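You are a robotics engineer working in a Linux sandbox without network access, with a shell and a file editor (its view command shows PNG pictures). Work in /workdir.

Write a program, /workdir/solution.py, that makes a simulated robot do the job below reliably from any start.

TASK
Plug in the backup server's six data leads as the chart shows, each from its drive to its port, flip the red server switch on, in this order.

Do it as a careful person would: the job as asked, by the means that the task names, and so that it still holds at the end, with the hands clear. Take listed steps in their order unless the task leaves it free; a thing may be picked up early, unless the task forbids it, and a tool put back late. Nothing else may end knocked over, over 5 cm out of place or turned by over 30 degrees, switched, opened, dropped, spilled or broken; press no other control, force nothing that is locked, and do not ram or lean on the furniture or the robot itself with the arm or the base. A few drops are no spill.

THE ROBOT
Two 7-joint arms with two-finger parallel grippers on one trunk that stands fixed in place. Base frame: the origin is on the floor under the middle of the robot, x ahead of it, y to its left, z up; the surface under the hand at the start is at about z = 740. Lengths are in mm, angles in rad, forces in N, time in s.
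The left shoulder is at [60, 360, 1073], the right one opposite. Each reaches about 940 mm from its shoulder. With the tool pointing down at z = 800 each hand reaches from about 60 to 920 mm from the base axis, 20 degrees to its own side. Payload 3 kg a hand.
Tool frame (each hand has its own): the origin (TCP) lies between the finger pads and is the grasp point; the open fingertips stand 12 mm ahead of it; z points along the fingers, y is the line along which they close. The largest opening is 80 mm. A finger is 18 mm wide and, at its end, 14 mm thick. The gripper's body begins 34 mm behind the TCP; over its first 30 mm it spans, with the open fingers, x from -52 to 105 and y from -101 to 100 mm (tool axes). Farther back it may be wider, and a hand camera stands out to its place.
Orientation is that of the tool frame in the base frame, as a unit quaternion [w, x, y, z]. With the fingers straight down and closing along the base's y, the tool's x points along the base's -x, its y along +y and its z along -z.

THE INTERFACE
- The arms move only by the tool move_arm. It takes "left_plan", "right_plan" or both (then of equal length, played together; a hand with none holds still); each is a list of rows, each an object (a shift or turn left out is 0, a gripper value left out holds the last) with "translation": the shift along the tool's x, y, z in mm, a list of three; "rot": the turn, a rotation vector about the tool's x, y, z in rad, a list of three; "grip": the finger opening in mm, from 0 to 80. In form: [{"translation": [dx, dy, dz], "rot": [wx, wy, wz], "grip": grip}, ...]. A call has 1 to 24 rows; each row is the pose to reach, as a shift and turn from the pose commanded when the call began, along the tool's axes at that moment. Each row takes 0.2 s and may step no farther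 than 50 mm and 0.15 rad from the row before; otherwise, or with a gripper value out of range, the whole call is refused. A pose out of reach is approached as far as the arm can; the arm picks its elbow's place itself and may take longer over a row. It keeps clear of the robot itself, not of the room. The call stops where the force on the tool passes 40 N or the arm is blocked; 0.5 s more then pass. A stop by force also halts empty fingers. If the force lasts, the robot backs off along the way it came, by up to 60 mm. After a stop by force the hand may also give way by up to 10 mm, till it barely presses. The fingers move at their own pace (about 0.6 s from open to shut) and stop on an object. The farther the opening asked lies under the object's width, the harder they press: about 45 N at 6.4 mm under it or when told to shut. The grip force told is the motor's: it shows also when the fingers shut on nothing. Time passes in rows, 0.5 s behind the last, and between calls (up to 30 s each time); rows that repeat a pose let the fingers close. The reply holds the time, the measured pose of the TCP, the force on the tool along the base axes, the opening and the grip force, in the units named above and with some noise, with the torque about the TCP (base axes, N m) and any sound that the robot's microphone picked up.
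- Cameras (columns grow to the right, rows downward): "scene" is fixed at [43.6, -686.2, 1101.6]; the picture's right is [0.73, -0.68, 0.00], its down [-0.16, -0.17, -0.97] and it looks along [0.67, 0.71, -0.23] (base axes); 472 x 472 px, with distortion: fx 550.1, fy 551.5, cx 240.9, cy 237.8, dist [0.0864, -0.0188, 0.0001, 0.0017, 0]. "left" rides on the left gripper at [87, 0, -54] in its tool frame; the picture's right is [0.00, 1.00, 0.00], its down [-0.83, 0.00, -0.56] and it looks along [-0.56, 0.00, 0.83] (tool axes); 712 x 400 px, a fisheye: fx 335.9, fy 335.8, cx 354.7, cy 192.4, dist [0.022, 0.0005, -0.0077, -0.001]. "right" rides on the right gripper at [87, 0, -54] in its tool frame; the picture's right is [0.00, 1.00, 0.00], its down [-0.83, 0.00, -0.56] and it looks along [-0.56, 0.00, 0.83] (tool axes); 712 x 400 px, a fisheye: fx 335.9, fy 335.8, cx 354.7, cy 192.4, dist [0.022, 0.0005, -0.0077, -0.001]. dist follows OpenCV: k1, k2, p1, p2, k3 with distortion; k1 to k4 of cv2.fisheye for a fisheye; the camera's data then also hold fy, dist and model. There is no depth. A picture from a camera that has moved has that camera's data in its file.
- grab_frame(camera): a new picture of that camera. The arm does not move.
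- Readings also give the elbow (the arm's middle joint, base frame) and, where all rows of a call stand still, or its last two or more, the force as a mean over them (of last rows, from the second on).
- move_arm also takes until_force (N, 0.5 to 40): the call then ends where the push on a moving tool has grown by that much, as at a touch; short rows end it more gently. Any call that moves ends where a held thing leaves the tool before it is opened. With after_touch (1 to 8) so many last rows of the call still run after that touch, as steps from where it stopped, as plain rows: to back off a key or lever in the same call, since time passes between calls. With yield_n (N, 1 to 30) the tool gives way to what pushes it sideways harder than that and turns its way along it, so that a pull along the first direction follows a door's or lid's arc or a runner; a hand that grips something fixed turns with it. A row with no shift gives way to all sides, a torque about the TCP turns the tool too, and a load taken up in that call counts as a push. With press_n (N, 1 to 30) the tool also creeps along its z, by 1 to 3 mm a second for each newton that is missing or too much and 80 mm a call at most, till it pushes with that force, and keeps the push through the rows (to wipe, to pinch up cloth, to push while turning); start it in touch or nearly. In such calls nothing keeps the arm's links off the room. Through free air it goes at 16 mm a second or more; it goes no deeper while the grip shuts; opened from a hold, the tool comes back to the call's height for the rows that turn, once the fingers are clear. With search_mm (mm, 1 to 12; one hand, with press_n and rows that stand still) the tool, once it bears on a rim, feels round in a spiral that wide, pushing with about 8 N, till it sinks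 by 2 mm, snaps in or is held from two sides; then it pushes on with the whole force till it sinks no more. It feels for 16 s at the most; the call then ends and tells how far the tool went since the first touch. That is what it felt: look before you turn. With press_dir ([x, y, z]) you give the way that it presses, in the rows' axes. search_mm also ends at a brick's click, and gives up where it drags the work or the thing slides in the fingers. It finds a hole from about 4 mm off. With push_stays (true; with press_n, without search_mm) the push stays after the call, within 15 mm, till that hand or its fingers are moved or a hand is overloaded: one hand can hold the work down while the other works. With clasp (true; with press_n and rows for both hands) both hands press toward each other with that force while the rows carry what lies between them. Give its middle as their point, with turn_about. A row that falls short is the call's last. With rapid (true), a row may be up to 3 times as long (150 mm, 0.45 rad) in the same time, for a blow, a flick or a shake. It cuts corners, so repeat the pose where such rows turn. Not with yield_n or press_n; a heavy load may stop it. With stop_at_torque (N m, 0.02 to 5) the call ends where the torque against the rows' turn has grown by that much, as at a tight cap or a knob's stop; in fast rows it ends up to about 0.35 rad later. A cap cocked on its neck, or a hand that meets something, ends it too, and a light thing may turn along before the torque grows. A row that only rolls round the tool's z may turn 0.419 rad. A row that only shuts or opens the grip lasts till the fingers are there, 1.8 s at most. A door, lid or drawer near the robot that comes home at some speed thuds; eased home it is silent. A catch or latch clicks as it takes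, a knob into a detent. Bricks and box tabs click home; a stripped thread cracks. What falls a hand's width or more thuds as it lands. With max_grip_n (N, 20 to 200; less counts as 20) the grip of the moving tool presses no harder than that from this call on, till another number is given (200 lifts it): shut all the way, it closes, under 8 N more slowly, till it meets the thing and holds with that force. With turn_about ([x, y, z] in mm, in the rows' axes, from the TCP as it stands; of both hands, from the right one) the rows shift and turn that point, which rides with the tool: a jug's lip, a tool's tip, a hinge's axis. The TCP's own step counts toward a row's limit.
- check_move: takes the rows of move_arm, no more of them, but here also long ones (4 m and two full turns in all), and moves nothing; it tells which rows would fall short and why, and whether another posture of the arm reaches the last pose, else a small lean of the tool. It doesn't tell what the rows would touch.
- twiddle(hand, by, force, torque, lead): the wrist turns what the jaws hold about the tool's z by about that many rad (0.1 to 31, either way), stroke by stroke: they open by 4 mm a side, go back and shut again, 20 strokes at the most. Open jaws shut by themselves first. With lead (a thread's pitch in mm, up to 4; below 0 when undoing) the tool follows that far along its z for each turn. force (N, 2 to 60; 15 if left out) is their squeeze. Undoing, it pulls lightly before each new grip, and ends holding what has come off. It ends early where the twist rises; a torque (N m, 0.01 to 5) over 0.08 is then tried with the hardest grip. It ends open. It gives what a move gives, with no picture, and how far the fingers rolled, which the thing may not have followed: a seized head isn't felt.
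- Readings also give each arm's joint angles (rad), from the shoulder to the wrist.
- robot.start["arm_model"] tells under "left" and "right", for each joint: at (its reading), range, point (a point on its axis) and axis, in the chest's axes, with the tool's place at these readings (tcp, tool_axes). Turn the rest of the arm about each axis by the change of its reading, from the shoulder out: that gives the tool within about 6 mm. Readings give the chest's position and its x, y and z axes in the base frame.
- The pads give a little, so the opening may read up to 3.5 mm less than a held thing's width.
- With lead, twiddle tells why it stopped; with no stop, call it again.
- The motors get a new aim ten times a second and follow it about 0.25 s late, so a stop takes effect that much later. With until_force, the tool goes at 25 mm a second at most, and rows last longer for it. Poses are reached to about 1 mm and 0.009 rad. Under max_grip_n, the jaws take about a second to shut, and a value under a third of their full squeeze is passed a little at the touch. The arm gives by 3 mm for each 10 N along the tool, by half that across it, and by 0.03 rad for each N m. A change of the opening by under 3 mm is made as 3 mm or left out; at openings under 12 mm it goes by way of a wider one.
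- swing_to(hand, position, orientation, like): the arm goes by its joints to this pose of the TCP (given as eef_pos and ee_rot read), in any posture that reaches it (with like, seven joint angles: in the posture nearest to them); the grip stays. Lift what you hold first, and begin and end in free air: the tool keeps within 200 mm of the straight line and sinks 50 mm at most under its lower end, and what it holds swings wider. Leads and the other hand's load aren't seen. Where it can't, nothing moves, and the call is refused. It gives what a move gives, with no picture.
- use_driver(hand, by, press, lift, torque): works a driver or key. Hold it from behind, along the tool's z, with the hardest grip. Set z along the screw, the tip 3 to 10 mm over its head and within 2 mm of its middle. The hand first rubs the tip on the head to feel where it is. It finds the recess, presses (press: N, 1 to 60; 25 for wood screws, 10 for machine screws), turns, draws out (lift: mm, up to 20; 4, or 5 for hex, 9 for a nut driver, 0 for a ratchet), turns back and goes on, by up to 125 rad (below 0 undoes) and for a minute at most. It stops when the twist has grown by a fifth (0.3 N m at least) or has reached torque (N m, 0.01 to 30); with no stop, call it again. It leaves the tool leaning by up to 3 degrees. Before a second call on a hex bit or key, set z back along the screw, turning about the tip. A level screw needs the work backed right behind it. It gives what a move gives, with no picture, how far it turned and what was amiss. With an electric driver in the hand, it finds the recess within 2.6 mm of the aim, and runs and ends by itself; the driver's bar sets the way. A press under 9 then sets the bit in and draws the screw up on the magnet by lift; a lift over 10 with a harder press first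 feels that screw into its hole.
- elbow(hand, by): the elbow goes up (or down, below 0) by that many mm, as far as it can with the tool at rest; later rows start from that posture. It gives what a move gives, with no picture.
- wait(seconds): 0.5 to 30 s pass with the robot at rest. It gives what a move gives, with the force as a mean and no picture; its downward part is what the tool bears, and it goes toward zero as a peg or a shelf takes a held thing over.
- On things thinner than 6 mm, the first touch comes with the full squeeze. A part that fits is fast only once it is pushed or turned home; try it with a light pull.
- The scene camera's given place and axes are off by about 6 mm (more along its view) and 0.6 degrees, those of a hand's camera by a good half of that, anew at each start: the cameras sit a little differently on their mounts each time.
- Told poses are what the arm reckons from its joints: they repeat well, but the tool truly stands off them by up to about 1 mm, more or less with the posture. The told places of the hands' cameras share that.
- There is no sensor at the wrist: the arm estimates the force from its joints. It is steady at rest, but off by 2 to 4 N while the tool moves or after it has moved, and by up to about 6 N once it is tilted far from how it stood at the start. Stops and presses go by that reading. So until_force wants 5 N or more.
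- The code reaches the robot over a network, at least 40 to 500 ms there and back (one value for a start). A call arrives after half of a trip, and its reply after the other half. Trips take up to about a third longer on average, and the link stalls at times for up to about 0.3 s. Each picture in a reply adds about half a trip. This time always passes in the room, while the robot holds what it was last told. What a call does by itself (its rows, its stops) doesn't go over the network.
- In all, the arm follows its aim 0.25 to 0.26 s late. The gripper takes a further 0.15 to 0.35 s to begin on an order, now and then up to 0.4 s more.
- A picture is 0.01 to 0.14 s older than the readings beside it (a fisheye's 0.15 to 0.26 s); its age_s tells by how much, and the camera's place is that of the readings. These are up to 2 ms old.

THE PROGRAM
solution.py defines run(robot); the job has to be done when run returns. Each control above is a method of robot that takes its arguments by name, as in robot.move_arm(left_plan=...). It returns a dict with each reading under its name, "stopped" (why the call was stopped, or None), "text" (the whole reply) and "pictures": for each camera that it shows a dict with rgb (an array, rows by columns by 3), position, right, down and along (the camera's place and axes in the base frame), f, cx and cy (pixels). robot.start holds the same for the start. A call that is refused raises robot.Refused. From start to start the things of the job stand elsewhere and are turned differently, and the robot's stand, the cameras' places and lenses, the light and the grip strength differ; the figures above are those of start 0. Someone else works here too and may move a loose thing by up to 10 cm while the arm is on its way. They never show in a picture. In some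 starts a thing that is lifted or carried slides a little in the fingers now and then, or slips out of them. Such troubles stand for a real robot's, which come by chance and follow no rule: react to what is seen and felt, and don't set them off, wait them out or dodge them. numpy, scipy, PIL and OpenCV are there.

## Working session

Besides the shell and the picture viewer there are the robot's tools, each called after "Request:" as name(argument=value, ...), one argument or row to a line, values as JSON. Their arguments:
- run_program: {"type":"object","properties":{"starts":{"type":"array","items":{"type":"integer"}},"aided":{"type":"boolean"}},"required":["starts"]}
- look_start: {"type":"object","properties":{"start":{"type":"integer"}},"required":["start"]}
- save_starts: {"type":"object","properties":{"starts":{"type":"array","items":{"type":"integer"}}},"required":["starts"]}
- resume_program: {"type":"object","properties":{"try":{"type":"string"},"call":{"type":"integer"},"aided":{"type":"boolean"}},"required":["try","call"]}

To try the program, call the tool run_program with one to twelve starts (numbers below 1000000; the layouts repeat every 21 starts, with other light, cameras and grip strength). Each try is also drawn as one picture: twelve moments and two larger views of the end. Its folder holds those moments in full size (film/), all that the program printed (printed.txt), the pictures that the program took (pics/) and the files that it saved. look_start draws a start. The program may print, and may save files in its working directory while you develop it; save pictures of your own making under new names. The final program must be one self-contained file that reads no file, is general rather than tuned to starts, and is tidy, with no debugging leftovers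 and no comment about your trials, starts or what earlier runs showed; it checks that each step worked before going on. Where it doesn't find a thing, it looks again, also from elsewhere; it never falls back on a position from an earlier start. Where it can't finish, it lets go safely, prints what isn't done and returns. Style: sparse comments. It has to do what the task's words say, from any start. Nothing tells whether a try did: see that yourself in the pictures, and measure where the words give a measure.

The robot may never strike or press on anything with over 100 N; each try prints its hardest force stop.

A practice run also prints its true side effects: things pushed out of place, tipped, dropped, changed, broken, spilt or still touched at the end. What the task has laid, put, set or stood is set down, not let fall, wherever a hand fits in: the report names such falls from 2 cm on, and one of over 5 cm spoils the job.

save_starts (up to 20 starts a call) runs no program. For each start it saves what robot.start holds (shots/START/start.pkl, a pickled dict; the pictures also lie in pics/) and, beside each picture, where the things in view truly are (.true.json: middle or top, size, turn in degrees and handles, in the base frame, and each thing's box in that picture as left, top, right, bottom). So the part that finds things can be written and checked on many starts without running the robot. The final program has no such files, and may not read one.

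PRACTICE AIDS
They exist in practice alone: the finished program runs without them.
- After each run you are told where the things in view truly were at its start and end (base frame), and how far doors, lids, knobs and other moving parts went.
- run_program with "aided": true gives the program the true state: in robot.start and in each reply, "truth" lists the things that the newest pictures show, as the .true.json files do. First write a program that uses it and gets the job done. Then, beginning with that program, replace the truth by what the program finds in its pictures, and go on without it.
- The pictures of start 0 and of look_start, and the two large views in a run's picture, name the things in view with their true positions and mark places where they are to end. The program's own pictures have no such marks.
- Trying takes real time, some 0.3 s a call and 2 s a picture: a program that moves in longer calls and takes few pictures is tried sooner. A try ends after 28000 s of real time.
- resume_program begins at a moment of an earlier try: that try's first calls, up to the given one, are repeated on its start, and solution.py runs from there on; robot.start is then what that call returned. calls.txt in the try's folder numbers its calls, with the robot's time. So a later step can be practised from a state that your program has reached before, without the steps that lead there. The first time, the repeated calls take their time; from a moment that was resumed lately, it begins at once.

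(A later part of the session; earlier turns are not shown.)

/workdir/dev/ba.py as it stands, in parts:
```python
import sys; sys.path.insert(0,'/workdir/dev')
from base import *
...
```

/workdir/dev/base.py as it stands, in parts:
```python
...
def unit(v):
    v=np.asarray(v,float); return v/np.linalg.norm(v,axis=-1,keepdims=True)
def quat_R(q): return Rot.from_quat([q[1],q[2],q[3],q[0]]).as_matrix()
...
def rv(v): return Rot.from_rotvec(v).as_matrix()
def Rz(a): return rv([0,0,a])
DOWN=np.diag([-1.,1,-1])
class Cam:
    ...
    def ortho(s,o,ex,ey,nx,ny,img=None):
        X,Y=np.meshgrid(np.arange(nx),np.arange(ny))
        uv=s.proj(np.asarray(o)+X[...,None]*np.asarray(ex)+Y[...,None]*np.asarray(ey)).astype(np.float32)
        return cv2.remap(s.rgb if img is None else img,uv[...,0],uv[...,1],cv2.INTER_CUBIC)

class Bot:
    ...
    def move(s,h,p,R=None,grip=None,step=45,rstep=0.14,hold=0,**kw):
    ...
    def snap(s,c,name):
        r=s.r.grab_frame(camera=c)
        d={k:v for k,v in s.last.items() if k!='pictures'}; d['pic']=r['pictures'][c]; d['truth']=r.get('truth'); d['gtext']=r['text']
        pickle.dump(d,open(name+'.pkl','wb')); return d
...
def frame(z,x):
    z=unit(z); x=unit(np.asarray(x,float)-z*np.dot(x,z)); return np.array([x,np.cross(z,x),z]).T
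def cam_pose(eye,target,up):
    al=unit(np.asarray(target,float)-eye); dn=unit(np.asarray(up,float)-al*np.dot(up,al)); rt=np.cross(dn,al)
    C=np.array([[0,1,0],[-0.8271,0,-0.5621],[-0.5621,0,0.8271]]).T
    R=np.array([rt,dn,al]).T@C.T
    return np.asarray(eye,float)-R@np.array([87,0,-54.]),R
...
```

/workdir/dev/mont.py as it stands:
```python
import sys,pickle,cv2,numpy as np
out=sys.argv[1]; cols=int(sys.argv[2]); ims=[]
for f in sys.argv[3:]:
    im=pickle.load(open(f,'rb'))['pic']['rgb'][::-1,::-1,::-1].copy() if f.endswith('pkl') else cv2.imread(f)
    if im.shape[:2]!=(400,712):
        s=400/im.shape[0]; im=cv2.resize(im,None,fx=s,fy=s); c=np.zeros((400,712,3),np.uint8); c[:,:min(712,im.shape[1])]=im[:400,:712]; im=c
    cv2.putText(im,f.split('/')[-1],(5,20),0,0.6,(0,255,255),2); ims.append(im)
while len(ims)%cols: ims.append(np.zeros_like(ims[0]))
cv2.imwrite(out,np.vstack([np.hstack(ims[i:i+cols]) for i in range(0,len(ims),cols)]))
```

```bash
cd /workdir/runs/005_start0; cut -c1-900 printed.txt | head -50; python3 ../../dev/mont.py ../../v/a.png 2 h0_l.pkl h1_l.pkl h2_l.pkl g_l.pkl g_r.pkl z100_l.pkl z180_l.pkl up150_l.pkl
```

```text
h0 [429.9, -149.8, 899.8] 79.9 0.0 [-0.6, -0.2, 1.3]
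    [{'name': 'yellow data lead', 'centre': [603.0, -272.0, 743.0], 'corners': [[529.0, -224.0, 746.0], [512.0, -269.0, 746.0], [667.0, -306.0, 742.0], [678.0, -280.0, 742.0]], 'top_z': 746.0}, {'name': 'yellow plug', 'centre': [510.0, -216.0, 746.0], 'size': [17.0, 12.0, 41.0], 'yaw': -112.0, 'tilt': 90, 'foot_top_z': [740.0, 752.0]}, {'name': 'yellow plug', 'centre': [493.0, -261.0, 746.0], 'size': [17.0, 12.0, 41.0], 'yaw': -112.0, 'tilt': 90, 'foot_top_z': [740.0, 752.0]}]
h1 [429.8, -149.8, 900.1] 17.2 0.0 [-0.3, 0.4, 1.1]
    [{'name': 'yellow data lead', 'centre': [603.0, -272.0, 743.0], 'corners': [[529.0, -224.0, 746.0], [512.0, -269.0, 746.0], [667.0, -306.0, 742.0], [678.0, -280.0, 742.0]], 'top_z': 746.0}, {'name': 'yellow plug', 'centre': [510.0, -216.0, 746.0], 'size': [17.0, 12.0, 41.0], 'yaw': -112.0, 'tilt': 90, 'foot_top_z': [740.0, 752.0]}, {'name': 'yellow plug', 'centre': [493.0, -261.0, 746.0], 'size': [17.0, 12.0, 41.0], 'yaw': -112.0, 'tilt': 90, 'foot_top_z': [740.0, 752.0]}]
h2 [429.7, -149.7, 900.1] 17.2 0.2 [0.4, -0.4, 0.5]
    [{'name': 'yellow data lead', 'centre': [603.0, -272.0, 743.0], 'corners': [[529.0, -224.0, 746.0], [512.0, -269.0, 746.0], [667.0, -306.0, 742.0], [678.0, -280.0, 742.0]], 'top_z': 746.0}, {'name': 'yellow plug', 'centre': [510.0, -216.0, 746.0], 'size': [17.0, 12.0, 41.0], 'yaw': -112.0, 'tilt': 90, 'foot_top_z': [740.0, 752.0]}, {'name': 'yellow plug', 'centre': [493.0, -261.0, 746.0], 'size': [17.0, 12.0, 41.0], 'yaw': -112.0, 'tilt': 90, 'foot_top_z': [740.0, 752.0]}]
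STOP stopped in row 1 (right hand): the force on the tool passed its limit at 40 N (the readings are from after the stop); the commanded pose is now the measured one
time: 16.8
left_eef_pos: [433.1, -35.9, 917.7]
left_ee_rot: [0.289, 0.541, 0.763, -0.205]
left_wrist_force: [1.3, 1.0, 0.8]
left_torque: [-0.27, 0.22, -0.15]
left_grip_width: 79.9
left_grasp_force: 0.0
left_joint angles: [0.84, 0.168, 0.038, 2.356, 1.876, 0.239, -2.162]
left_elbow: [147.0, 258.0, 1370.9]
right_eef_pos: [510.8, -216.4, 752.4]
right_ee_rot: [0.001, 0.191, 0.982, -0.002]
right_wrist_force: [0.1, -0.4, 0.9]
right_torque: [-0.11, 0.18, 0.24]
right_grip_width: 36.0
right_grasp_force: 0.1
right_joint angles: [0.234, 0.48, 0.054, 2.435, -0.126, 0.23, 0.787]
right_elbow: [272.0, -304.9, 1315.1]
right joints allow a turn about the tool's z of: [2.094, -5.236]
chest position: [-0.0, 0.1, 1073.1]
chest axes: [[1.0, 0.0, -0.0001], [0.0, 1.0, 0.0], [0.0001, 0.0, 1.0]]
stops so far: 1, the hardest at 40 N
stopped in row 1 (right hand): the force on the tool passed its limit at 40 N (the readings are from after the stop); the commanded pose is now the measured one
g [510.9, -216.4, 754.0] 15.8 45.2 [0.4, 0.3, 0.3]
    [{'name': 'yellow data lead', 'centre': [603.0, -272.0, 743.0], 'corners': [[530.0, -224.0, 746.0], [512.0, -269.0, 746.0], [667.0, -306.0, 742.0], [678.0, -280.0, 742.0]], 'top_z': 746.0}, {'name': 'yellow plug', 'centre': [511.0, -217.0, 746.0], 'size': [17.0, 12.0, 41.0], 'yaw': -112.0, 'tilt': 90, 'foot_top_z': [740.0, 752.0]}, {'name': 'yellow plug', 'centre': [493.0, -261.0, 746.0], 'size': [17.0, 12.0, 41.0], 'yaw': -112.0, 'tilt': 90, 'foot_top_z': [740.0, 752.0]}]
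z40 [511.5, -216.5, 785.8] 15.8 45.0 [-0.1, -0.9, -0.8]
    [{'name': 'yellow data lead', 'centre': [602.0, -272.0, 751.0], 'corners': [[530.0, -224.0, 778.0], [512.0, -269.0, 746.0], [666.0, -306.0, 742.0], [676.0, -279.0, 744.0]], 'top_z': 778.0}, {'name': 'yellow plug', 'centre': [511.0, -217.0, 778.0], 'size': [17.0, 12.0, 41.0], 'yaw': -112.0, 'tilt': 90, 'foot_top_z': [772.0, 784.0]}, {'name': 'yellow plug', 'centre': [493.0, -261.0, 746.0], 'size': [17.0, 12.0, 41.0], 'yaw': -112.0, 'tilt': 90, 'foot_top_z': [740.0, 752.0]}]
z100 [511.3, -216.0, 845.7] 15.8 45.1 [0.3, -0.2, -0.6]
    [{'name': 'yellow data lead', 'centre': [601.0, -261.0, 776.0], 'corners': [[530.0, -224.0, 838.0], [512.0, -268.0, 746.0], [664.0, -282.0, 755.0], [673.0, -256.0, 764.0]], 'top_z': 838.0}, {'name': 'yellow plug', 'centre': [511.0, -216.0, 838.0], 'size': [17.0, 12.0, 41.0], 'yaw': -112.0, 'tilt': 90, 'foot_top_z': [832.0, 844.0]}, {'name': 'yellow plug', 'centre': [493.0, -261.0, 746.0], 'size': [17.0, 12.0, 41.0], 'yaw': -112.0, 'tilt': 90, 'foot_top_z': [740.0, 752.0]}]
z180 [511.8, -217.0, 926.2] 15.8 44.9 [-0.8, -0.5, -0.3]
    [{'name': 'yellow data lead', 'centre': [595.0, -261.0, 833.0], 'corners': [[531.0, -225.0, 918.0], [507.0, -269.0, 759.0], [656.0, -279.0, 815.0], [663.0, -261.0, 831.0]], 'top_z': 918.0}, {'name': 'yellow plug', 'centre': [512.0, -217.0, 918.0], 'size': [17.0, 12.0, 41.0], 'yaw': -112.0, 'tilt': 90, 'foot_top_z': [912.0, 924.0]}, {'name': 'yellow plug', 'centre': [488.0, -263.0, 753.0], 'size': [17.0, 12.0, 41.0], 'yaw': -94.0, 'tilt': 72, 'foot_top_z': [737.0, 769.0]}]
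z300 [512.0, -216.9, 1045.9] 15.8 45.3 [-0.1, 0.0, -0.1]
    [{'name': 'yellow data lead', 'centre': [574.0, -245.0, 907.0], 'corners': [[621.0, -232.0, 909.0], [531.0, -225.0, 1038.0], [503.0, -264.0, 772.0], [621.0, -235.0, 899.0]], 'top_z': 1038.0}, {'name': 'yellow plug', 'centre': [512.0, -217.0, 1038.0], 'size': [17.0, 12.0, 41.0], 'yaw': -112.0, 'tilt': 90, 'foot_top_z': [1032.0, 1044.0]}, {'name': 'yellow plug', 'centre': [488.0, -264.0, 758.0], 'size': [17.0, 12.0, 41.0], 'yaw': -1.0, 'tilt': 47, 'foot_top_z': [738.0, 778.0]}]
z400 [512.1, -216.4, 1145.4] 15.8 45.0 [0.0, -1.7, 0.3]
    [{'name': 'yellow data lead', 'centre': [594.0, -227.0, 989.0], 'corners': [[531.0, -225.0, 1138.0], [531.0, -225.0, 1138.0], [620.0, -240.0, 819.0], [606.0, -208.0, 992.0]], 'top_z': 1138.0}, {'name': 'yellow plug', 'centre': [512.0, -217.0, 1138.0], 'size': [17.0, 12.0, 41.0], 'yaw': -112.0, 'tilt': 90, 'foot_top_z': [1132.0, 1144.0]}, {'name': 'yellow plug', 'centre': [623.0, -241.0, 798.0], 'size': [17.0, 12.0, 41.0], 'yaw': 71.0, 'tilt': 6, 'foot_top_z': [777.0, 820.0]}]
back150 [511.8, -216.5, 896.1] 15.8 45.0 [0.4, 0.1, 0.8]
    [{'name': 'yellow data lead', 'centre': [641.0, -265.0, 846.0], 'corners': [[531.0, -224.0, 888.0], [531.0, -224.0, 888.0], [688.0, -298.0, 833.0], [699.0, -258.0, 875.0]], 'top_z': 888.0}, {'name': 'yellow plug', 'centre': [512.0, -217.0, 888.0], 'size': [17.0, 12.0, 41.0], 'yaw': -112.0, 'tilt': 90, 'foot_top_z': [882.0, 894.0]}, {'name': 'yellow plug', 'centre': [600.0, -260.0, 752.0], 'size': [17.0, 12.0, 41.0], 'yaw': -46.0, 'tilt': 71, 'foot_top_z': [737.0, 766.0]}]
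up150 [512.3, -216.4, 895.9] 15.8 45.3 [-1.5, 1.4, -0.9]
    [{'name': 'yellow data lead', 'centre': [611.0, -273.0, 894.0], 'corners': [[526.0, -222.0, 912.0], [526.0, -222.0, 912.0], [654.0, -310.0, 901.0], [662.0, -295.0, 931.0]], 'top_z': 946.0}, {'name': 'yellow plug', 'centre': [519.0, -220.0, 893.0], 'size': [17.0, 12.0, 41.0], 'yaw': -112.0, 'tilt': 22, 'foot_top_z': [871.0, 914.0]}, {'name': 'yellow plug', 'centre': [586.0, -256.0, 759.0], 'size': [17.0, 12.0, 41.0], 'yaw': -53.0, 'tilt': 38, 'foot_top_z': [738.0, 781.0]}]
end [511.6, -216.4, 845.8] 36.0 0.1 [-0.4, 0.0, 0.6]
    [{'name': 'yellow data lead', 'centre': [629.0, -235.0, 743.0], 'corners': [[691.0, -199.0, 742.0], [532.0, -214.0, 748.0], [559.0, -293.0, 746.0], [697.0, -236.0, 742.0]], 'top_z': 748.0}, {'name': 'yellow plug', 'centre': [512.0, -214.0, 747.0], 'size': [17.0, 12.0, 41.0], 'yaw': -91.0, 'tilt': 86, 'foot_top_z': [739.0, 754.0]}, {'name': 'yellow plug', 'centre': [539.0, -296.0, 746.0], 'size': [17.0, 12.0, 41.0], 'yaw': -81.0, 'tilt': 90, 'foot_top_z': [740.0, 752.0]}]
```

View /workdir/v/a.png

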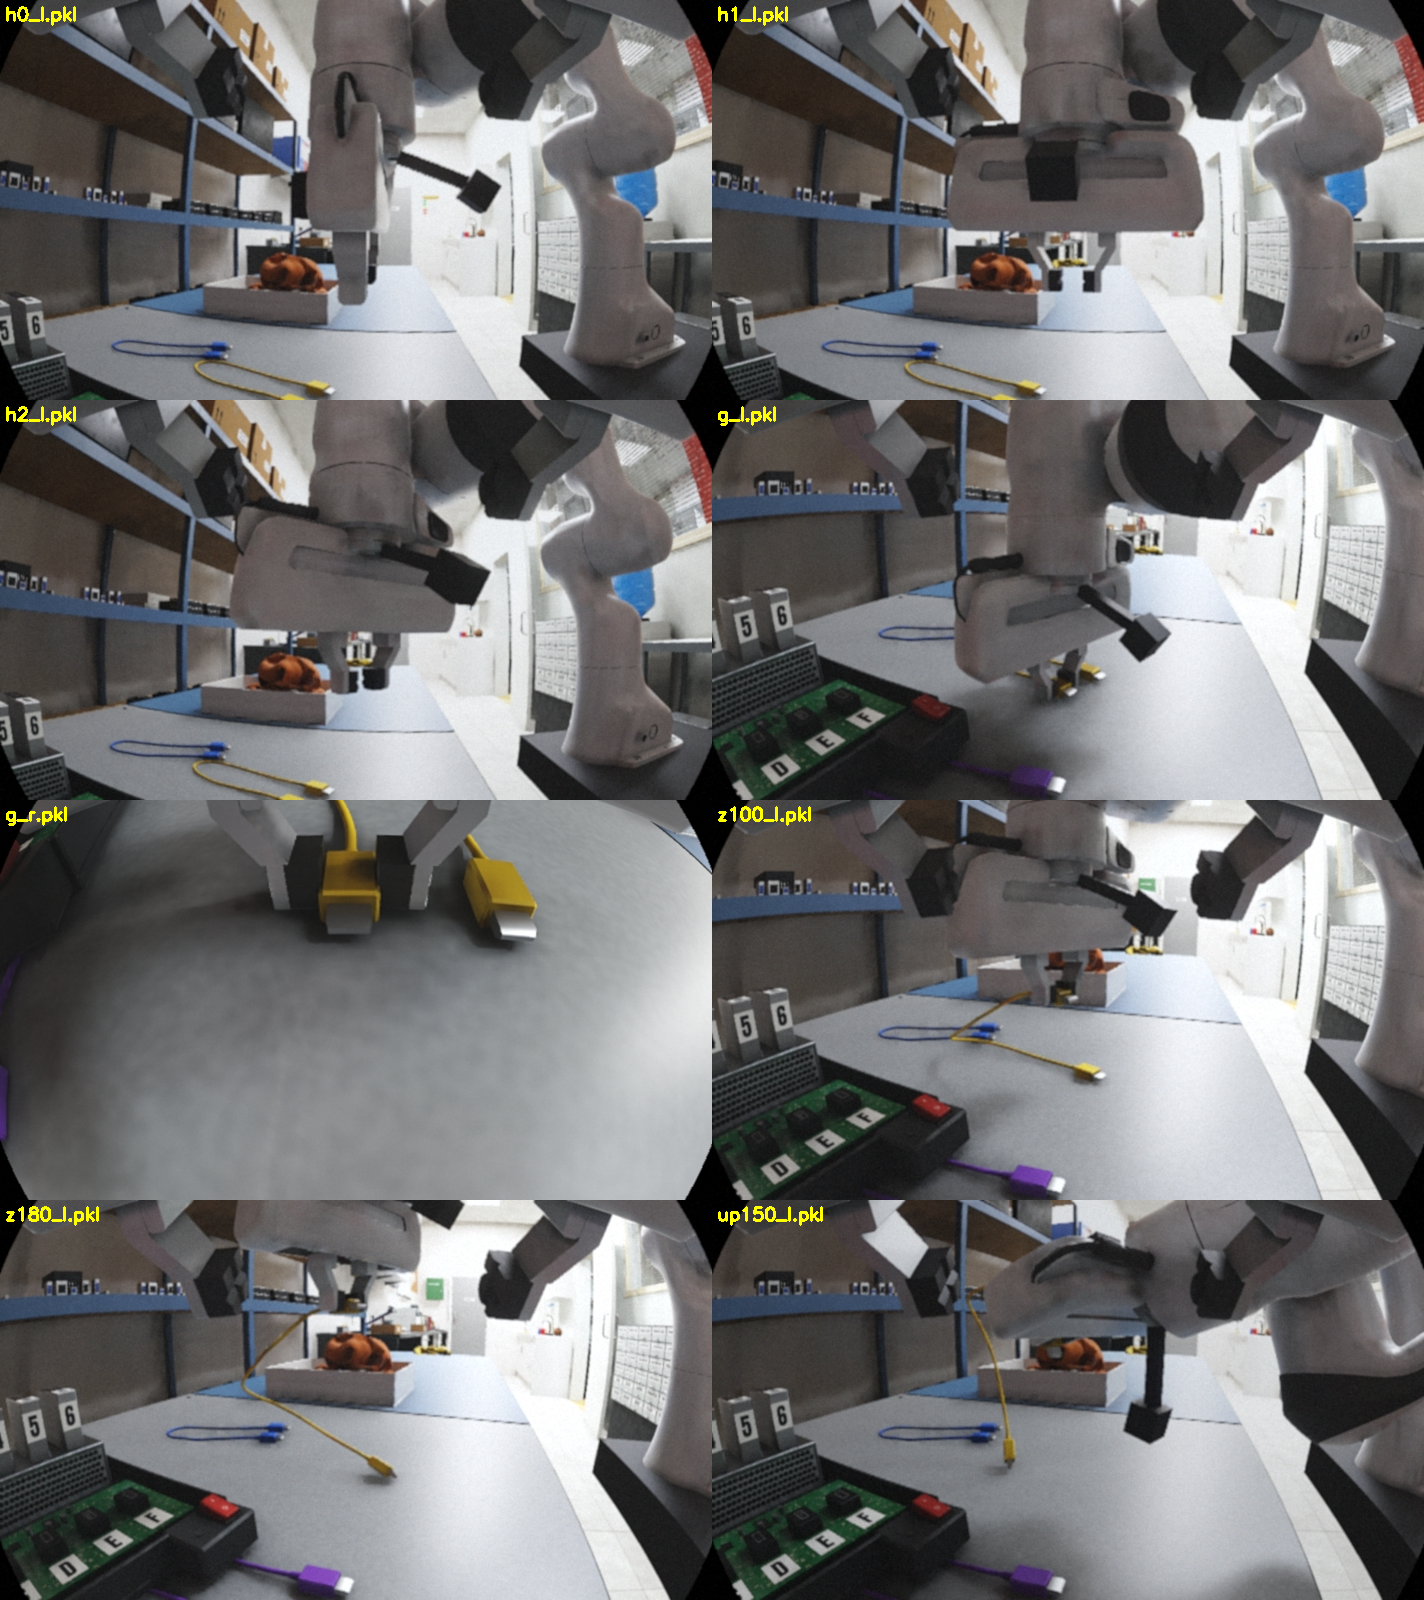

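View /workdir/runs/005_start0/film.png

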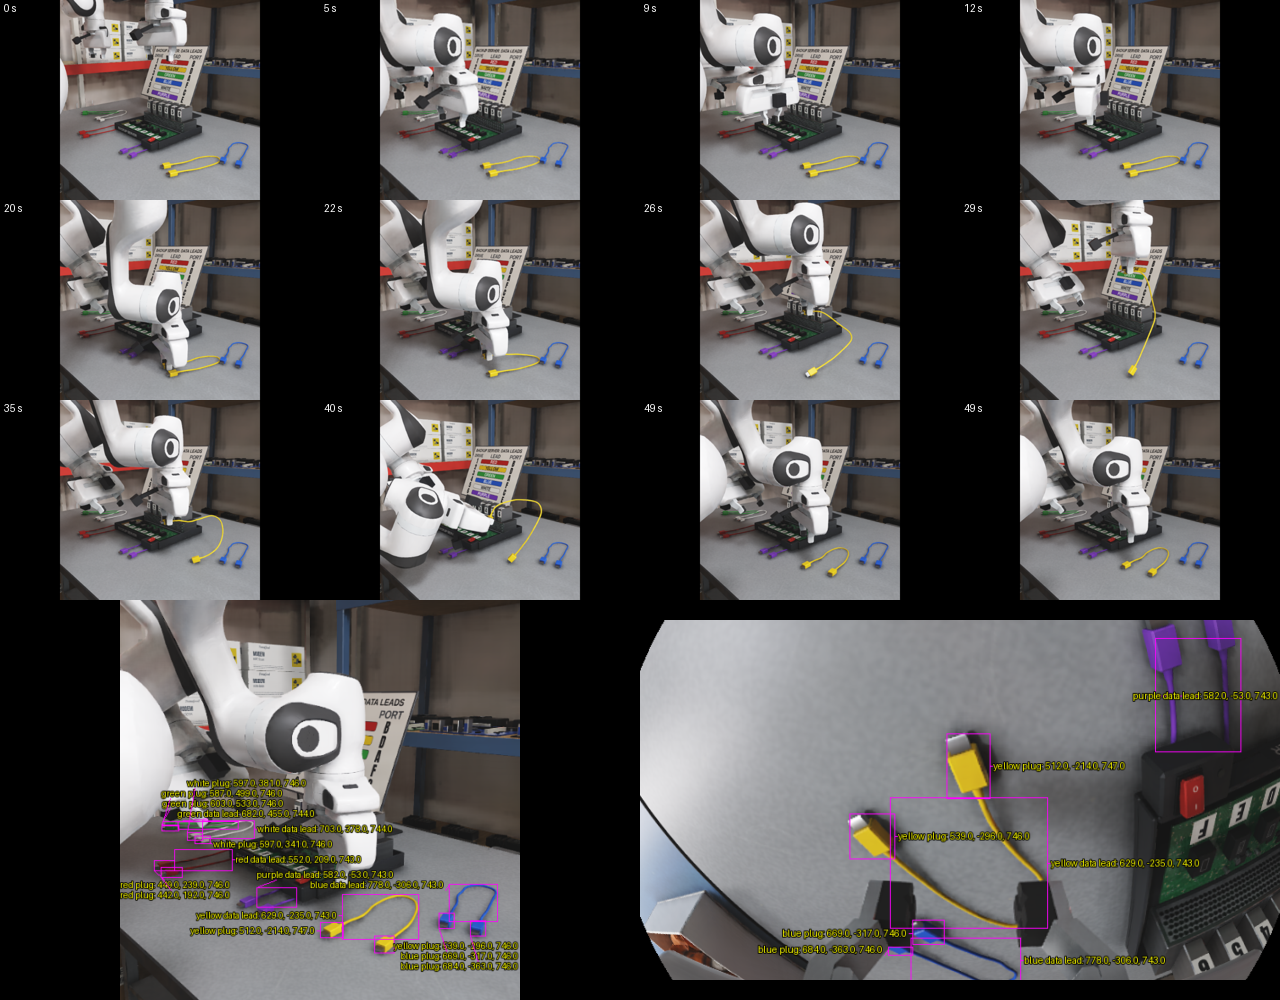

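```bash
cd /workdir; python3 - <<'E'
import sys; sys.path.insert(0,'/workdir/dev')
from base import *
D=lambda n:pickle.load(open(f'runs/005_start0/{n}.pkl','rb'))
def grid(im,x0,y0,s,st=20):
    im=np.ascontiguousarray(im)
    for x in range(-400,400,st):
        px=int((x-x0)/s)
        if 0<=px<im.shape[1]: cv2.line(im,(px,0),(px,im.shape[0]),(0,255,255),1); cv2.putText(im,str(x),(px+2,12),0,0.4,(255,0,0),1)
    for y in range(-400,400,st):
        py=int((y-y0)/s)
        if 0<=py<im.shape[0]: cv2.line(im,(0,py),(im.shape[1],py),(0,255,255),1); cv2.putText(im,str(y),(2,py-2),0,0.4,(255,0,0),1)
    return im
out=[]
for n,ax,off in (('h0_l',0,0),('h1_l',1,-18)):
    d=D(n); c=Cam(d['pic']); p=np.array(d['right_eef_pos']); R=quat_R(d['right_ee_rot']); s=0.3
    o=p+R[:,ax]*-130+R[:,2]*-200+R[:,1-ax]*off
    im=c.ortho(o,R[:,ax]*s,R[:,2]*s,860,760); im=(255*(im/255.)**0.7).astype(np.uint8)
    out.append(grid(im,-130,-200,s))
cv2.imwrite('v/a.png',np.hstack(out)[:,:,::-1])

# server pose from start pictures
T=np.zeros((60,140),np.float32)
def templ(yaw,s=2.):
    n=150; X,Y=np.meshgrid(np.arange(n)-n/2,np.arange(n)-n/2); x=-Y*s;y=-X*s
    u=x*np.cos(yaw)+y*np.sin(yaw); v=-x*np.sin(yaw)+y*np.cos(yaw)
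    pcb=(abs(v)<130)&(u>-46)&(u<54); vv=(v+120)%40-20
    lab=(abs(v)<120)&(abs(vv)<11)&(abs(u+30)<12); blk=(abs(v)<120)&(abs(vv)<11)&(abs(u)<14)
    ring=(abs(v)<145)&(u>-60)&(u<70)&~pcb
    g=(pcb&~lab&~blk).astype(np.float32); g=g/g.sum()-(ring|lab)/(ring|lab).sum()
    w=lab/lab.sum()-(pcb&~lab|ring)/(pcb&~lab|ring).sum()
    return g.astype(np.float32),w.astype(np.float32)
res=[]
for i in range(20):
    st=pickle.load(open(f'shots/{i}/start.pkl','rb')); best=None
    for h in('left','right','scene'):
        c=Cam(st['pictures'][h]); im=c.ortho([1000,450,769],[0,-2,0],[-2,0,0],450,350).astype(np.float32)
        G=np.clip((im[...,1]-np.maximum(im[...,0],im[...,2]))/(im[...,1]+10)*5,0,1); W=np.clip(im.min(2)/160,0,1)
        for yaw in np.radians(np.arange(-40,41,2)):
            g,w=templ(yaw); sc=cv2.matchTemplate(G,g,cv2.TM_CCORR)+cv2.matchTemplate(W,w,cv2.TM_CCORR)
            _,m,_,l=cv2.minMaxLoc(sc)
            if best is None or m>best[0]: best=(m,h,1000-(l[1]+75)*2,450-(l[0]+75)*2,round(np.degrees(yaw)))
    print(i,best); res.append(best[2:])
np.save('dev/servers.npy',res)
E
```

```text
0 (1.3321599960327148, 'right', 638, 38, 0)
1 (1.374338150024414, 'left', 622, 22, 6)
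2 (1.32454514503479, 'right', 614, -72, 0)
3 (1.3722331523895264, 'right', 620, -88, -2)
4 (1.3772507905960083, 'right', 584, -88, -12)
5 (1.3664114475250244, 'right', 618, -64, -2)
6 (1.3593780994415283, 'left', 568, -102, 6)
7 (1.3080507516860962, 'right', 616, -54, 2)
8 (1.3453947305679321, 'right', 488, 62, 4)
9 (1.3780752420425415, 'right', 658, -84, -14)
10 (1.4109241962432861, 'right', 620, -92, 4)
11 (1.3462414741516113, 'scene', 512, -8, -4)
12 (1.4057115316390991, 'right', 558, -54, -4)
13 (1.3989520072937012, 'right', 668, -72, -2)
14 (1.3785526752471924, 'right', 670, -108, 10)
15 (1.4064013957977295, 'right', 598, -120, -2)
16 (1.344792127609253, 'right', 556, -78, 4)
17 (1.4097566604614258, 'right', 618, -58, 6)
18 (1.4443296194076538, 'right', 578, -66, 2)
19 (1.3484119176864624, 'right', 628, -68, -6)
```

View /workdir/v/a.png

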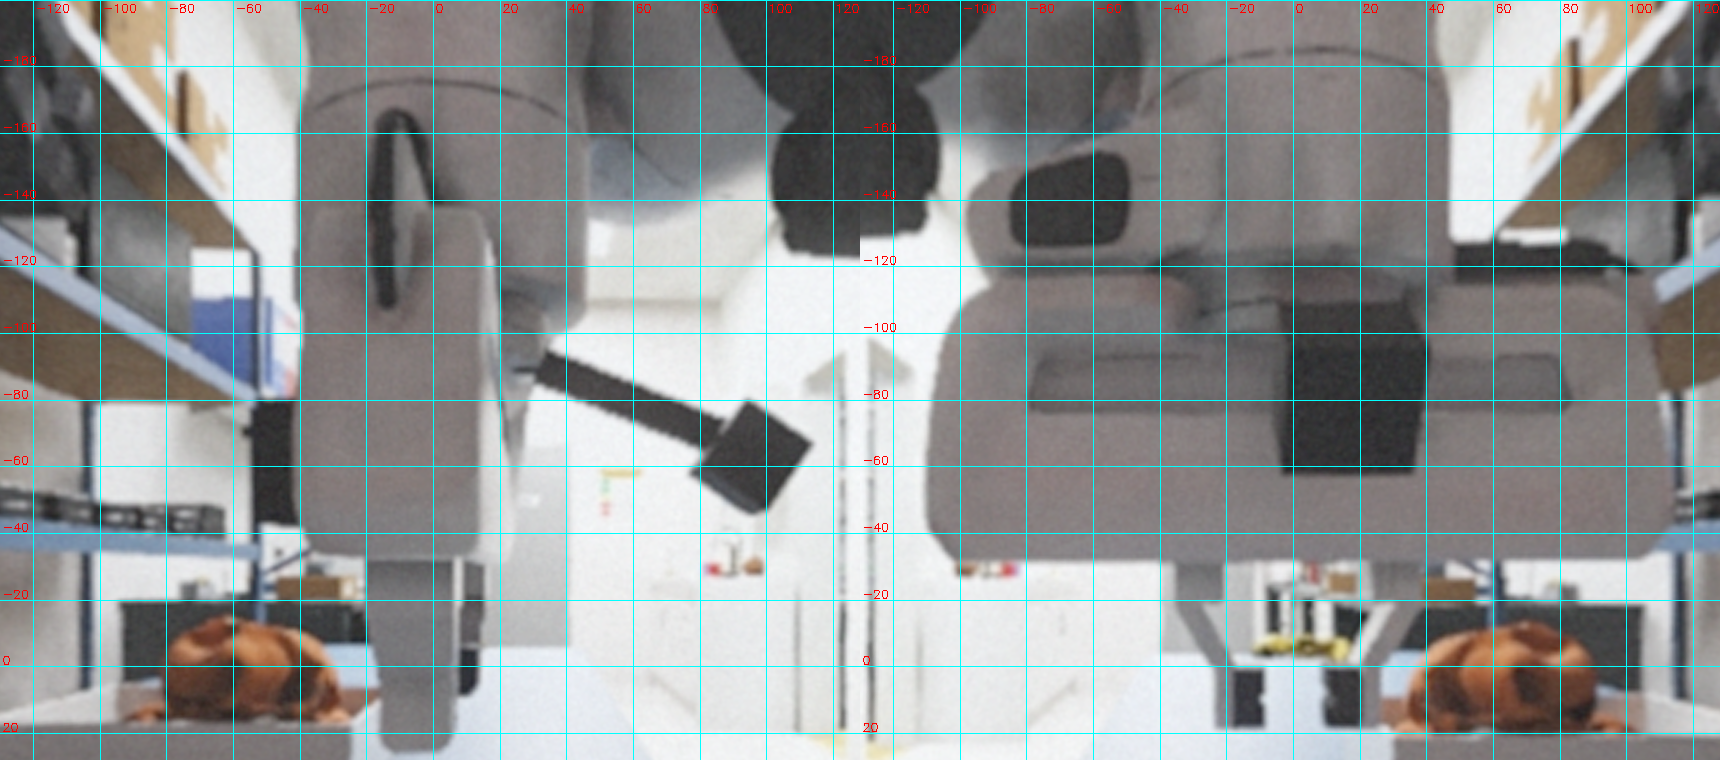

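```bash
cd /workdir; cat > dev/kin.py <<'E'
import sys; sys.path.insert(0,'/workdir/dev')
from base import *
class Kin:
    def __init__(s,m,chest):
        s.q0=np.array(m['at']); s.rng=np.array(m['range']); s.pt=np.array(m['point'])+chest; s.ax=unit(np.array(m['axis']))
        s.tcp=np.array(m['tcp'])+chest; s.R=np.array(m['tool_axes']).T
    def fk(s,q):
        R=np.eye(3); t=np.zeros(3); P=[];A=[]
        Rs=Rot.from_rotvec(s.ax*(q-s.q0)[:,None]).as_matrix()
        for i in range(7):
            P.append(R@s.pt[i]+t); A.append(R@s.ax[i]); t=t+R@(s.pt[i]-Rs[i]@s.pt[i]); R=R@Rs[i]
        return R@s.tcp+t,R@s.R,np.array(P),np.array(A)
    def ik(s,p,R,q,n=80):
        q=np.array(q,float)
        for i in range(n):
            p1,R1,P,A=s.fk(q); e=np.r_[p-p1,300*Rot.from_matrix(R@R1.T).as_rotvec()]
            if np.linalg.norm(e)<0.3: break
            J=np.vstack([np.cross(A,p1-P).T,300*A.T]); e2=e*min(1,80/np.linalg.norm(e))
            dq=J.T@np.linalg.solve(J@J.T+200*np.eye(6),e2)
            q=np.clip(q+dq,s.rng[:,0]+.03,s.rng[:,1]-.03)
        return q,np.linalg.norm(e)
    def path(s,q,p,R):
        p0,R0,_,_=s.fk(q); w=Rot.from_matrix(R0.T@R).as_rotvec()
        for f in np.linspace(0.1,1,10): q,e=s.ik(p0+(p-p0)*f,R0@rv(w*f),q,12 if f<1 else 80)
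        return q,e
if __name__=='__main__':
    st=pickle.load(open('shots/0/start.pkl','rb'))
    K={h:Kin(st['arm_model'][h],np.array(st['chest position'])) for h in('left','right')}
    th=np.radians(48)
    def lean(side): # hand leans toward horizontal 'side', camera below
        return frame(-np.sin(th)*side+[0,0,-np.cos(th)],side)
    np.set_printoptions(precision=2,suppress=True,linewidth=150)
    for x,y,yaw in [(638,38,0),(488,62,4),(512,-8,-4),(658,-84,-14),(670,-108,10),(598,-120,-2),(690,60,10),(690,-130,-10)]:
        Rs=Rz(np.radians(yaw)); o=np.array([x,y,0.]); print(x,y,yaw)
        for d,pt in ((1,1),(2,3),(3,0),(4,5),(5,2),(6,4)):
            D,P=('left','right') if d<=3 else ('right','left'); sg=1 if d<=3 else -1
            p=o+Rs@[138,140-40*d,890]; q,e=K[D].path(K[D].q0,p,lean(Rs[:,1]*sg))
            p=o+Rs@[0,100-40*pt,800]; q2,e2=K[P].path(K[P].q0,p,lean(-Rs[:,0]))
            print('  ',d,D,round(e),q,'|',round(e2),q2)
E
python3 dev/kin.py
```

```text
638 38 0
   1 left 0 [-0.12  0.86  0.37  1.42  0.72  0.92 -1.91] | 0 [ 1.15  0.95 -0.58  1.65 -1.18  0.19  2.05]
   2 left 0 [-0.08  0.89  0.4   1.39  0.69  0.88 -1.86] | 0 [ 1.41  1.1  -0.99  1.87 -0.97 -0.18  2.05]
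   3 left 0 [-0.04  0.93  0.44  1.35  0.66  0.84 -1.8 ] | 0 [ 1.07  0.96 -0.43  1.53 -1.15  0.31  1.96]
   4 right 0 [ 0.02  1.04  0.55  1.22  0.49  0.77 -1.64] | 0 [ 1.3   1.01 -0.81  1.75 -1.07  0.01  2.05]
   5 right 0 [-0.03  0.98  0.52  1.3   0.56  0.79 -1.72] | 0 [-0.39  1.    0.95  2.02 -2.29  0.93  2.05]
   6 right 0 [-0.07  0.93  0.48  1.36  0.62  0.82 -1.79] | 19 [-0.03  0.92  0.74  1.84 -2.1   0.85  2.05]
488 62 4
   1 left 0 [-0.01  0.4   0.18  2.12  1.17  0.82 -2.27] | 31 [-0.02  1.1   1.07  2.03 -2.18  1.27  2.05]
   2 left 0 [ 0.02  0.43  0.24  2.09  1.19  0.76 -2.24] | 0 [-0.36  1.26  1.21  2.26 -2.38  1.39  2.05]
   3 left 0 [ 0.04  0.46  0.3   2.05  1.19  0.7  -2.19] | 0 [ 1.7   0.95 -0.84  1.92 -0.89  0.13  2.05]
   4 right 0 [ 0.04  0.69  0.56  1.81  0.88  0.56 -1.93] | 0 [-0.37  1.41  1.27  2.23 -2.4   1.59  2.05]
   5 right 0 [ 0.03  0.63  0.49  1.86  0.95  0.63 -2.02] | 0 [-0.73  1.31  1.24  2.52 -2.49  1.49  2.05]
   6 right 0 [ 0.02  0.58  0.42  1.9   1.    0.7  -2.08] | 0 [-0.49  1.39  1.26  2.34 -2.43  1.57  2.05]
512 -8 -4
   1 left 0 [-0.    0.58  0.33  1.87  0.98  0.81 -2.12] | 34 [-0.23  1.17  1.15  2.12 -2.23  1.38  2.05]
   2 left 0 [ 0.03  0.61  0.37  1.84  0.97  0.75 -2.07] | 0 [-0.55  1.32  1.24  2.35 -2.42  1.49  2.05]
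   3 left 0 [ 0.06  0.65  0.42  1.8   0.95  0.69 -2.02] | 0 [ 1.69  0.96 -0.92  2.02 -0.82  0.09  2.05]
   4 right 0 [-0.03  0.59  0.48  1.92  1.05  0.58 -2.05] | 1 [-0.14  1.23  1.15  2.04 -2.29  1.33  2.05]
   5 right 0 [-0.03  0.53  0.39  1.97  1.1   0.66 -2.12] | 0 [-0.49  1.18  1.18  2.32 -2.41  1.27  2.05]
   6 right 0 [-0.02  0.49  0.3   2.01  1.13  0.74 -2.18] | 0 [-0.26  1.23  1.17  2.14 -2.33  1.33  2.05]
658 -84 -14
   1 left 23 [ 0.26  1.61  0.81  0.13  0.    1.45 -1.58] | 0 [ 1.21  0.96 -0.79  1.82 -0.99  0.11  2.05]
   2 left 26 [ 0.31  1.61  0.81  0.13 -0.    1.41 -1.55] | 5 [-0.51  1.12  1.07  2.04 -2.26  1.17  2.05]
   3 left 24 [ 0.16  1.42  0.83  0.59  0.02  1.1  -1.52] | 0 [ 1.05  0.92 -0.56  1.69 -1.09  0.29  2.05]
   4 right 0 [-0.19  0.84  0.49  1.54  0.74  0.64 -1.79] | 0 [ 1.15  1.07 -0.57  1.46 -1.01  0.07  1.77]
   5 right 0 [-0.21  0.78  0.43  1.6   0.82  0.69 -1.88] | 0 [ 1.27  1.12 -0.84  1.77 -0.54 -0.3   1.41]
   6 right 0 [-0.22  0.73  0.37  1.65  0.89  0.75 -1.96] | 0 [ 1.23  1.09 -0.73  1.56 -0.91 -0.08  1.75]
670 -108 10
   1 left 0 [-0.    0.97  0.51  1.34  0.61  0.62 -1.63] | 0 [ 1.33  1.21 -1.05  1.99 -0.6  -0.55  1.57]
   2 left 0 [ 0.06  1.05  0.53  1.21  0.52  0.61 -1.53] | 21 [ 1.02  0.98 -0.73  2.12 -0.25 -0.55  0.88]
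   3 left 0 [ 0.14  1.15  0.53  1.04  0.43  0.64 -1.42] | 0 [ 1.4   1.25 -1.1   1.91 -0.75 -0.49  1.8 ]
   4 right 0 [-0.05  1.12  0.4   0.96  0.52  1.18 -1.83] | 0 [ 0.91  1.25 -0.17  0.93 -0.9   0.72  1.69]
   5 right 0 [-0.08  1.13  0.37  0.93  0.53  1.24 -1.86] | 0 [ 0.92  0.92 -0.29  1.54 -1.21  0.47  2.03]
   6 right 0 [-0.11  1.16  0.34  0.86  0.54  1.31 -1.88] | 0 [ 0.91  1.1  -0.21  1.2  -1.    0.62  1.82]
598 -120 -2
   1 left 0 [ 0.05  0.92  0.48  1.39  0.65  0.74 -1.75] | 0 [-0.5   1.08  1.08  2.16 -2.34  1.1   2.05]
   2 left 0 [ 0.11  0.98  0.5   1.31  0.59  0.71 -1.68] | 0 [-0.71  1.03  1.08  2.28 -2.43  1.02  2.05]
   3 left 0 [ 0.17  1.05  0.52  1.21  0.53  0.7  -1.59] | 0 [-0.39  1.1   1.07  2.07 -2.29  1.13  2.05]
   4 right 0 [-0.13  0.72  0.36  1.65  0.84  0.84 -2.  ] | 0 [ 1.    1.   -0.17  1.38 -1.21  0.53  1.93]
   5 right 0 [-0.15  0.7   0.3   1.67  0.86  0.9  -2.06] | 0 [ 1.39  0.99 -0.8   1.78 -1.04  0.05  2.05]
   6 right 0 [-0.17  0.68  0.24  1.68  0.88  0.96 -2.1 ] | 0 [ 1.    0.92 -0.21  1.52 -1.31  0.46  2.03]
690 60 10
   1 left 0 [-0.18  0.89  0.39  1.39  0.73  0.83 -1.84] | 0 [ 1.11  1.09 -0.65  1.5  -0.92 -0.01  1.72]
   2 left 0 [-0.14  0.93  0.42  1.34  0.68  0.79 -1.77] | 0 [ 1.19  1.14 -0.86  1.68 -0.77 -0.25  1.65]
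   3 left 0 [-0.09  0.99  0.45  1.26  0.62  0.77 -1.7 ] | 0 [ 1.07  1.09 -0.53  1.4  -0.92  0.11  1.68]
   4 right 68 [ 0.19  1.5   0.8   0.38  0.01  1.22 -1.5 ] | 0 [ 0.93  0.96 -0.44  1.54 -1.12  0.32  1.96]
   5 right 58 [ 0.    1.35  0.8   0.74  0.03  1.1  -1.54] | 0 [ 1.26  1.1  -0.99  1.88 -0.96 -0.16  2.05]
   6 right 32 [ 0.27  1.66  0.8   0.13  0.01  1.49 -1.57] | 0 [ 1.01  0.94 -0.59  1.66 -1.16  0.2   2.05]
690 -130 -10
   1 left 94 [ 0.11  1.44  0.78  0.55  0.02  1.16 -1.51] | 0 [ 1.19  1.06 -0.92  1.81 -1.01 -0.1   2.05]
   2 left 389 [ 0.54  1.66  0.76  0.15 -0.    1.58 -1.47] | 0 [-0.52  1.    0.94  1.99 -2.27  0.92  2.05]
   3 left 170 [ 0.23  1.43  0.77  0.6   0.02  1.14 -1.46] | 0 [ 1.06  0.98 -0.72  1.7  -1.11  0.08  2.05]
   4 right 0 [-0.18  0.95  0.43  1.31  0.66  0.83 -1.78] | 0 [ 0.97  1.2  -0.33  1.09 -0.85  0.33  1.52]
   5 right 0 [-0.21  0.9   0.38  1.36  0.71  0.88 -1.85] | 0 [ 1.11  1.11 -0.67  1.5  -0.76 -0.04  1.58]
   6 right 0 [-0.24  0.87  0.33  1.4   0.76  0.93 -1.91] | 0 [ 1.01  1.14 -0.43  1.25 -0.86  0.21  1.58]
```

```bash
cd /workdir; cat > dev/ex3.py <<'E'
def run(robot):
    b=Bot(robot)
    def watch(n,k,dt=0.0):
        t0=None
        for i in range(k):
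            if dt: b.last=robot.wait(seconds=dt)
            d=b.snap('left',f'{n}{i}')
            ts=[t for t in d['truth'] if t['name']=='yellow plug']
            t=min(ts,key=lambda t:t['centre'][2]) if ts else None
            print(n,i,b.last['time'],t and (t['centre'],t['yaw'],t['tilt']))
    a=np.array([np.cos(np.radians(158)),np.sin(np.radians(158)),0]); c=np.array([510,-216,746.])-1.5*a
    R=frame([0,0,-1],a)
    p,Rl=cam_pose([400,170,980],[420,-20,850],[0,0,1]); b.move('left',p,Rl)
    b.move('right',c+[0,0,60],R,grip=36)
    b.move('right',c+[0,0,8],R,step=15)
    b.move('right',b.cmd['right'][0],R,grip=0,hold=4)
    b.move('right',c+[-60,0,200],R,step=25)
    b.move('right',[430,-200,1200],R,step=25)
    b.move('right',[430,-130,1200],Rz(np.pi/2)@DOWN,step=25)
    watch('a',14,0.5)
    watch('b',4,3)
    b.move('right',[430,-90,1200],step=45)
    watch('c',14,0.5)
    b.move('right',[430,-130,1200],Rz(np.pi/2+0.8)@DOWN,step=25)
    watch('d',4,2)
E
cat dev/base.py dev/ex3.py > solution.py
```

```text
(no output)
```

Request:
run_program(
  starts=[0],
  aided=true,
)

```text
start 0: the program ran to its end; ended at 77 s after 81 calls; force stops 0; side effects: nas yellow lead a is still touched; picture: runs/006_start0/film.png
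truly, at the start (base frame, mm): red data lead middle [552.0, 209.0, 743.0]; red plug middle [449.0, 239.0, 746.0], turned -98.0 degrees; red plug middle [442.0, 192.0, 746.0], turned -98.0 degrees; yellow data lead middle [603.0, -272.0, 743.0]; yellow plug middle [510.0, -216.0, 746.0], turned -112.0 degrees; yellow plug middle [493.0, -261.0, 746.0], turned -112.0 degrees; green data lead middle [682.0, 455.0, 744.0]; green plug middle [603.0, 533.0, 746.0], turned -125.0 degrees; green plug middle [587.0, 499.0, 746.0], turned -128.0 degrees; blue data lead middle [778.0, -306.0, 743.0]; blue plug middle [669.0, -317.0, 746.0], turned -71.0 degrees; blue plug middle [684.0, -363.0, 746.0], turned -71.0 degrees; white data lead middle [703.0, 378.0, 744.0]; white plug middle [597.0, 381.0, 746.0], turned -78.0 degrees; white plug middle [597.0, 341.0, 746.0], turned -84.0 degrees; purple data lead middle [582.0, -53.0, 743.0]
truly, at the end (base frame, mm): red data lead middle [552.0, 209.0, 743.0]; red plug middle [449.0, 239.0, 746.0], turned -98.0 degrees; red plug middle [442.0, 192.0, 746.0], turned -98.0 degrees; yellow data lead middle [380.0, -93.0, 1036.0]; yellow plug middle [431.0, -131.0, 1192.0], turned 46.0 degrees; yellow plug middle [389.0, -77.0, 843.0], turned -138.0 degrees; green data lead middle [682.0, 455.0, 744.0]; green plug middle [603.0, 533.0, 746.0], turned -125.0 degrees; green plug middle [587.0, 499.0, 746.0], turned -128.0 degrees; blue data lead middle [778.0, -306.0, 743.0]; blue plug middle [669.0, -317.0, 746.0], turned -71.0 degrees; blue plug middle [684.0, -363.0, 746.0], turned -71.0 degrees; white data lead middle [703.0, 378.0, 744.0]; white plug middle [597.0, 381.0, 746.0], turned -78.0 degrees; white plug middle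 [597.0, 341.0, 746.0], turned -84.0 degrees; purple data lead middle [582.0, -53.0, 743.0]
a 0 17.6 ([450.0, -87.0, 844.0], 172.0, 10)
a 1 18.8 ([442.0, -74.0, 843.0], 174.0, 7)
a 2 20.0 ([439.0, -68.0, 843.0], 175.0, 6)
a 3 21.1 ([437.0, -66.0, 843.0], 175.0, 5)
a 4 22.3 ([437.0, -66.0, 843.0], 175.0, 5)
a 5 23.5 ([437.0, -66.0, 843.0], 175.0, 5)
a 6 24.6 ([437.0, -66.0, 843.0], 175.0, 5)
a 7 25.8 ([437.0, -66.0, 843.0], 175.0, 5)
a 8 27.0 ([437.0, -66.0, 843.0], 175.0, 5)
a 9 28.2 ([437.0, -66.0, 843.0], 175.0, 5)
a 10 29.3 ([437.0, -66.0, 843.0], 175.0, 5)
a 11 30.5 ([437.0, -66.0, 843.0], 175.0, 5)
a 12 31.7 ([437.0, -66.0, 843.0], 175.0, 5)
a 13 32.9 ([437.0, -66.0, 843.0], 175.0, 5)
b 0 36.6 ([437.0, -66.0, 843.0], 175.0, 5)
b 1 40.2 ([437.0, -66.0, 843.0], 175.0, 5)
b 2 43.9 ([437.0, -66.0, 843.0], 175.0, 5)
b 3 47.6 ([437.0, -66.0, 843.0], 175.0, 5)
c 0 49.5 ([436.0, -40.0, 842.0], 175.0, 7)
c 1 50.7 ([436.0, -31.0, 842.0], 176.0, 6)
c 2 51.8 ([436.0, -28.0, 843.0], 176.0, 5)
c 3 53.0 ([436.0, -28.0, 843.0], 176.0, 5)
c 4 54.2 ([436.0, -28.0, 843.0], 176.0, 5)
c 5 55.4 ([436.0, -28.0, 843.0], 176.0, 5)
c 6 56.6 ([436.0, -28.0, 843.0], 176.0, 5)
c 7 57.7 ([436.0, -28.0, 843.0], 176.0, 5)
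c 8 58.9 ([436.0, -28.0, 843.0], 176.0, 5)
c 9 60.1 ([436.0, -28.0, 843.0], 176.0, 5)
c 10 61.3 ([436.0, -28.0, 843.0], 176.0, 5)
c 11 62.4 ([436.0, -28.0, 843.0], 176.0, 5)
c 12 63.6 ([436.0, -28.0, 843.0], 176.0, 5)
c 13 64.8 ([436.0, -28.0, 843.0], 176.0, 5)
d 0 69.2 ([391.0, -74.0, 843.0], -139.0, 6)
d 1 71.9 ([389.0, -77.0, 843.0], -138.0, 5)
d 2 74.6 ([389.0, -77.0, 843.0], -138.0, 5)
d 3 77.2 ([389.0, -77.0, 843.0], -138.0, 5)
```

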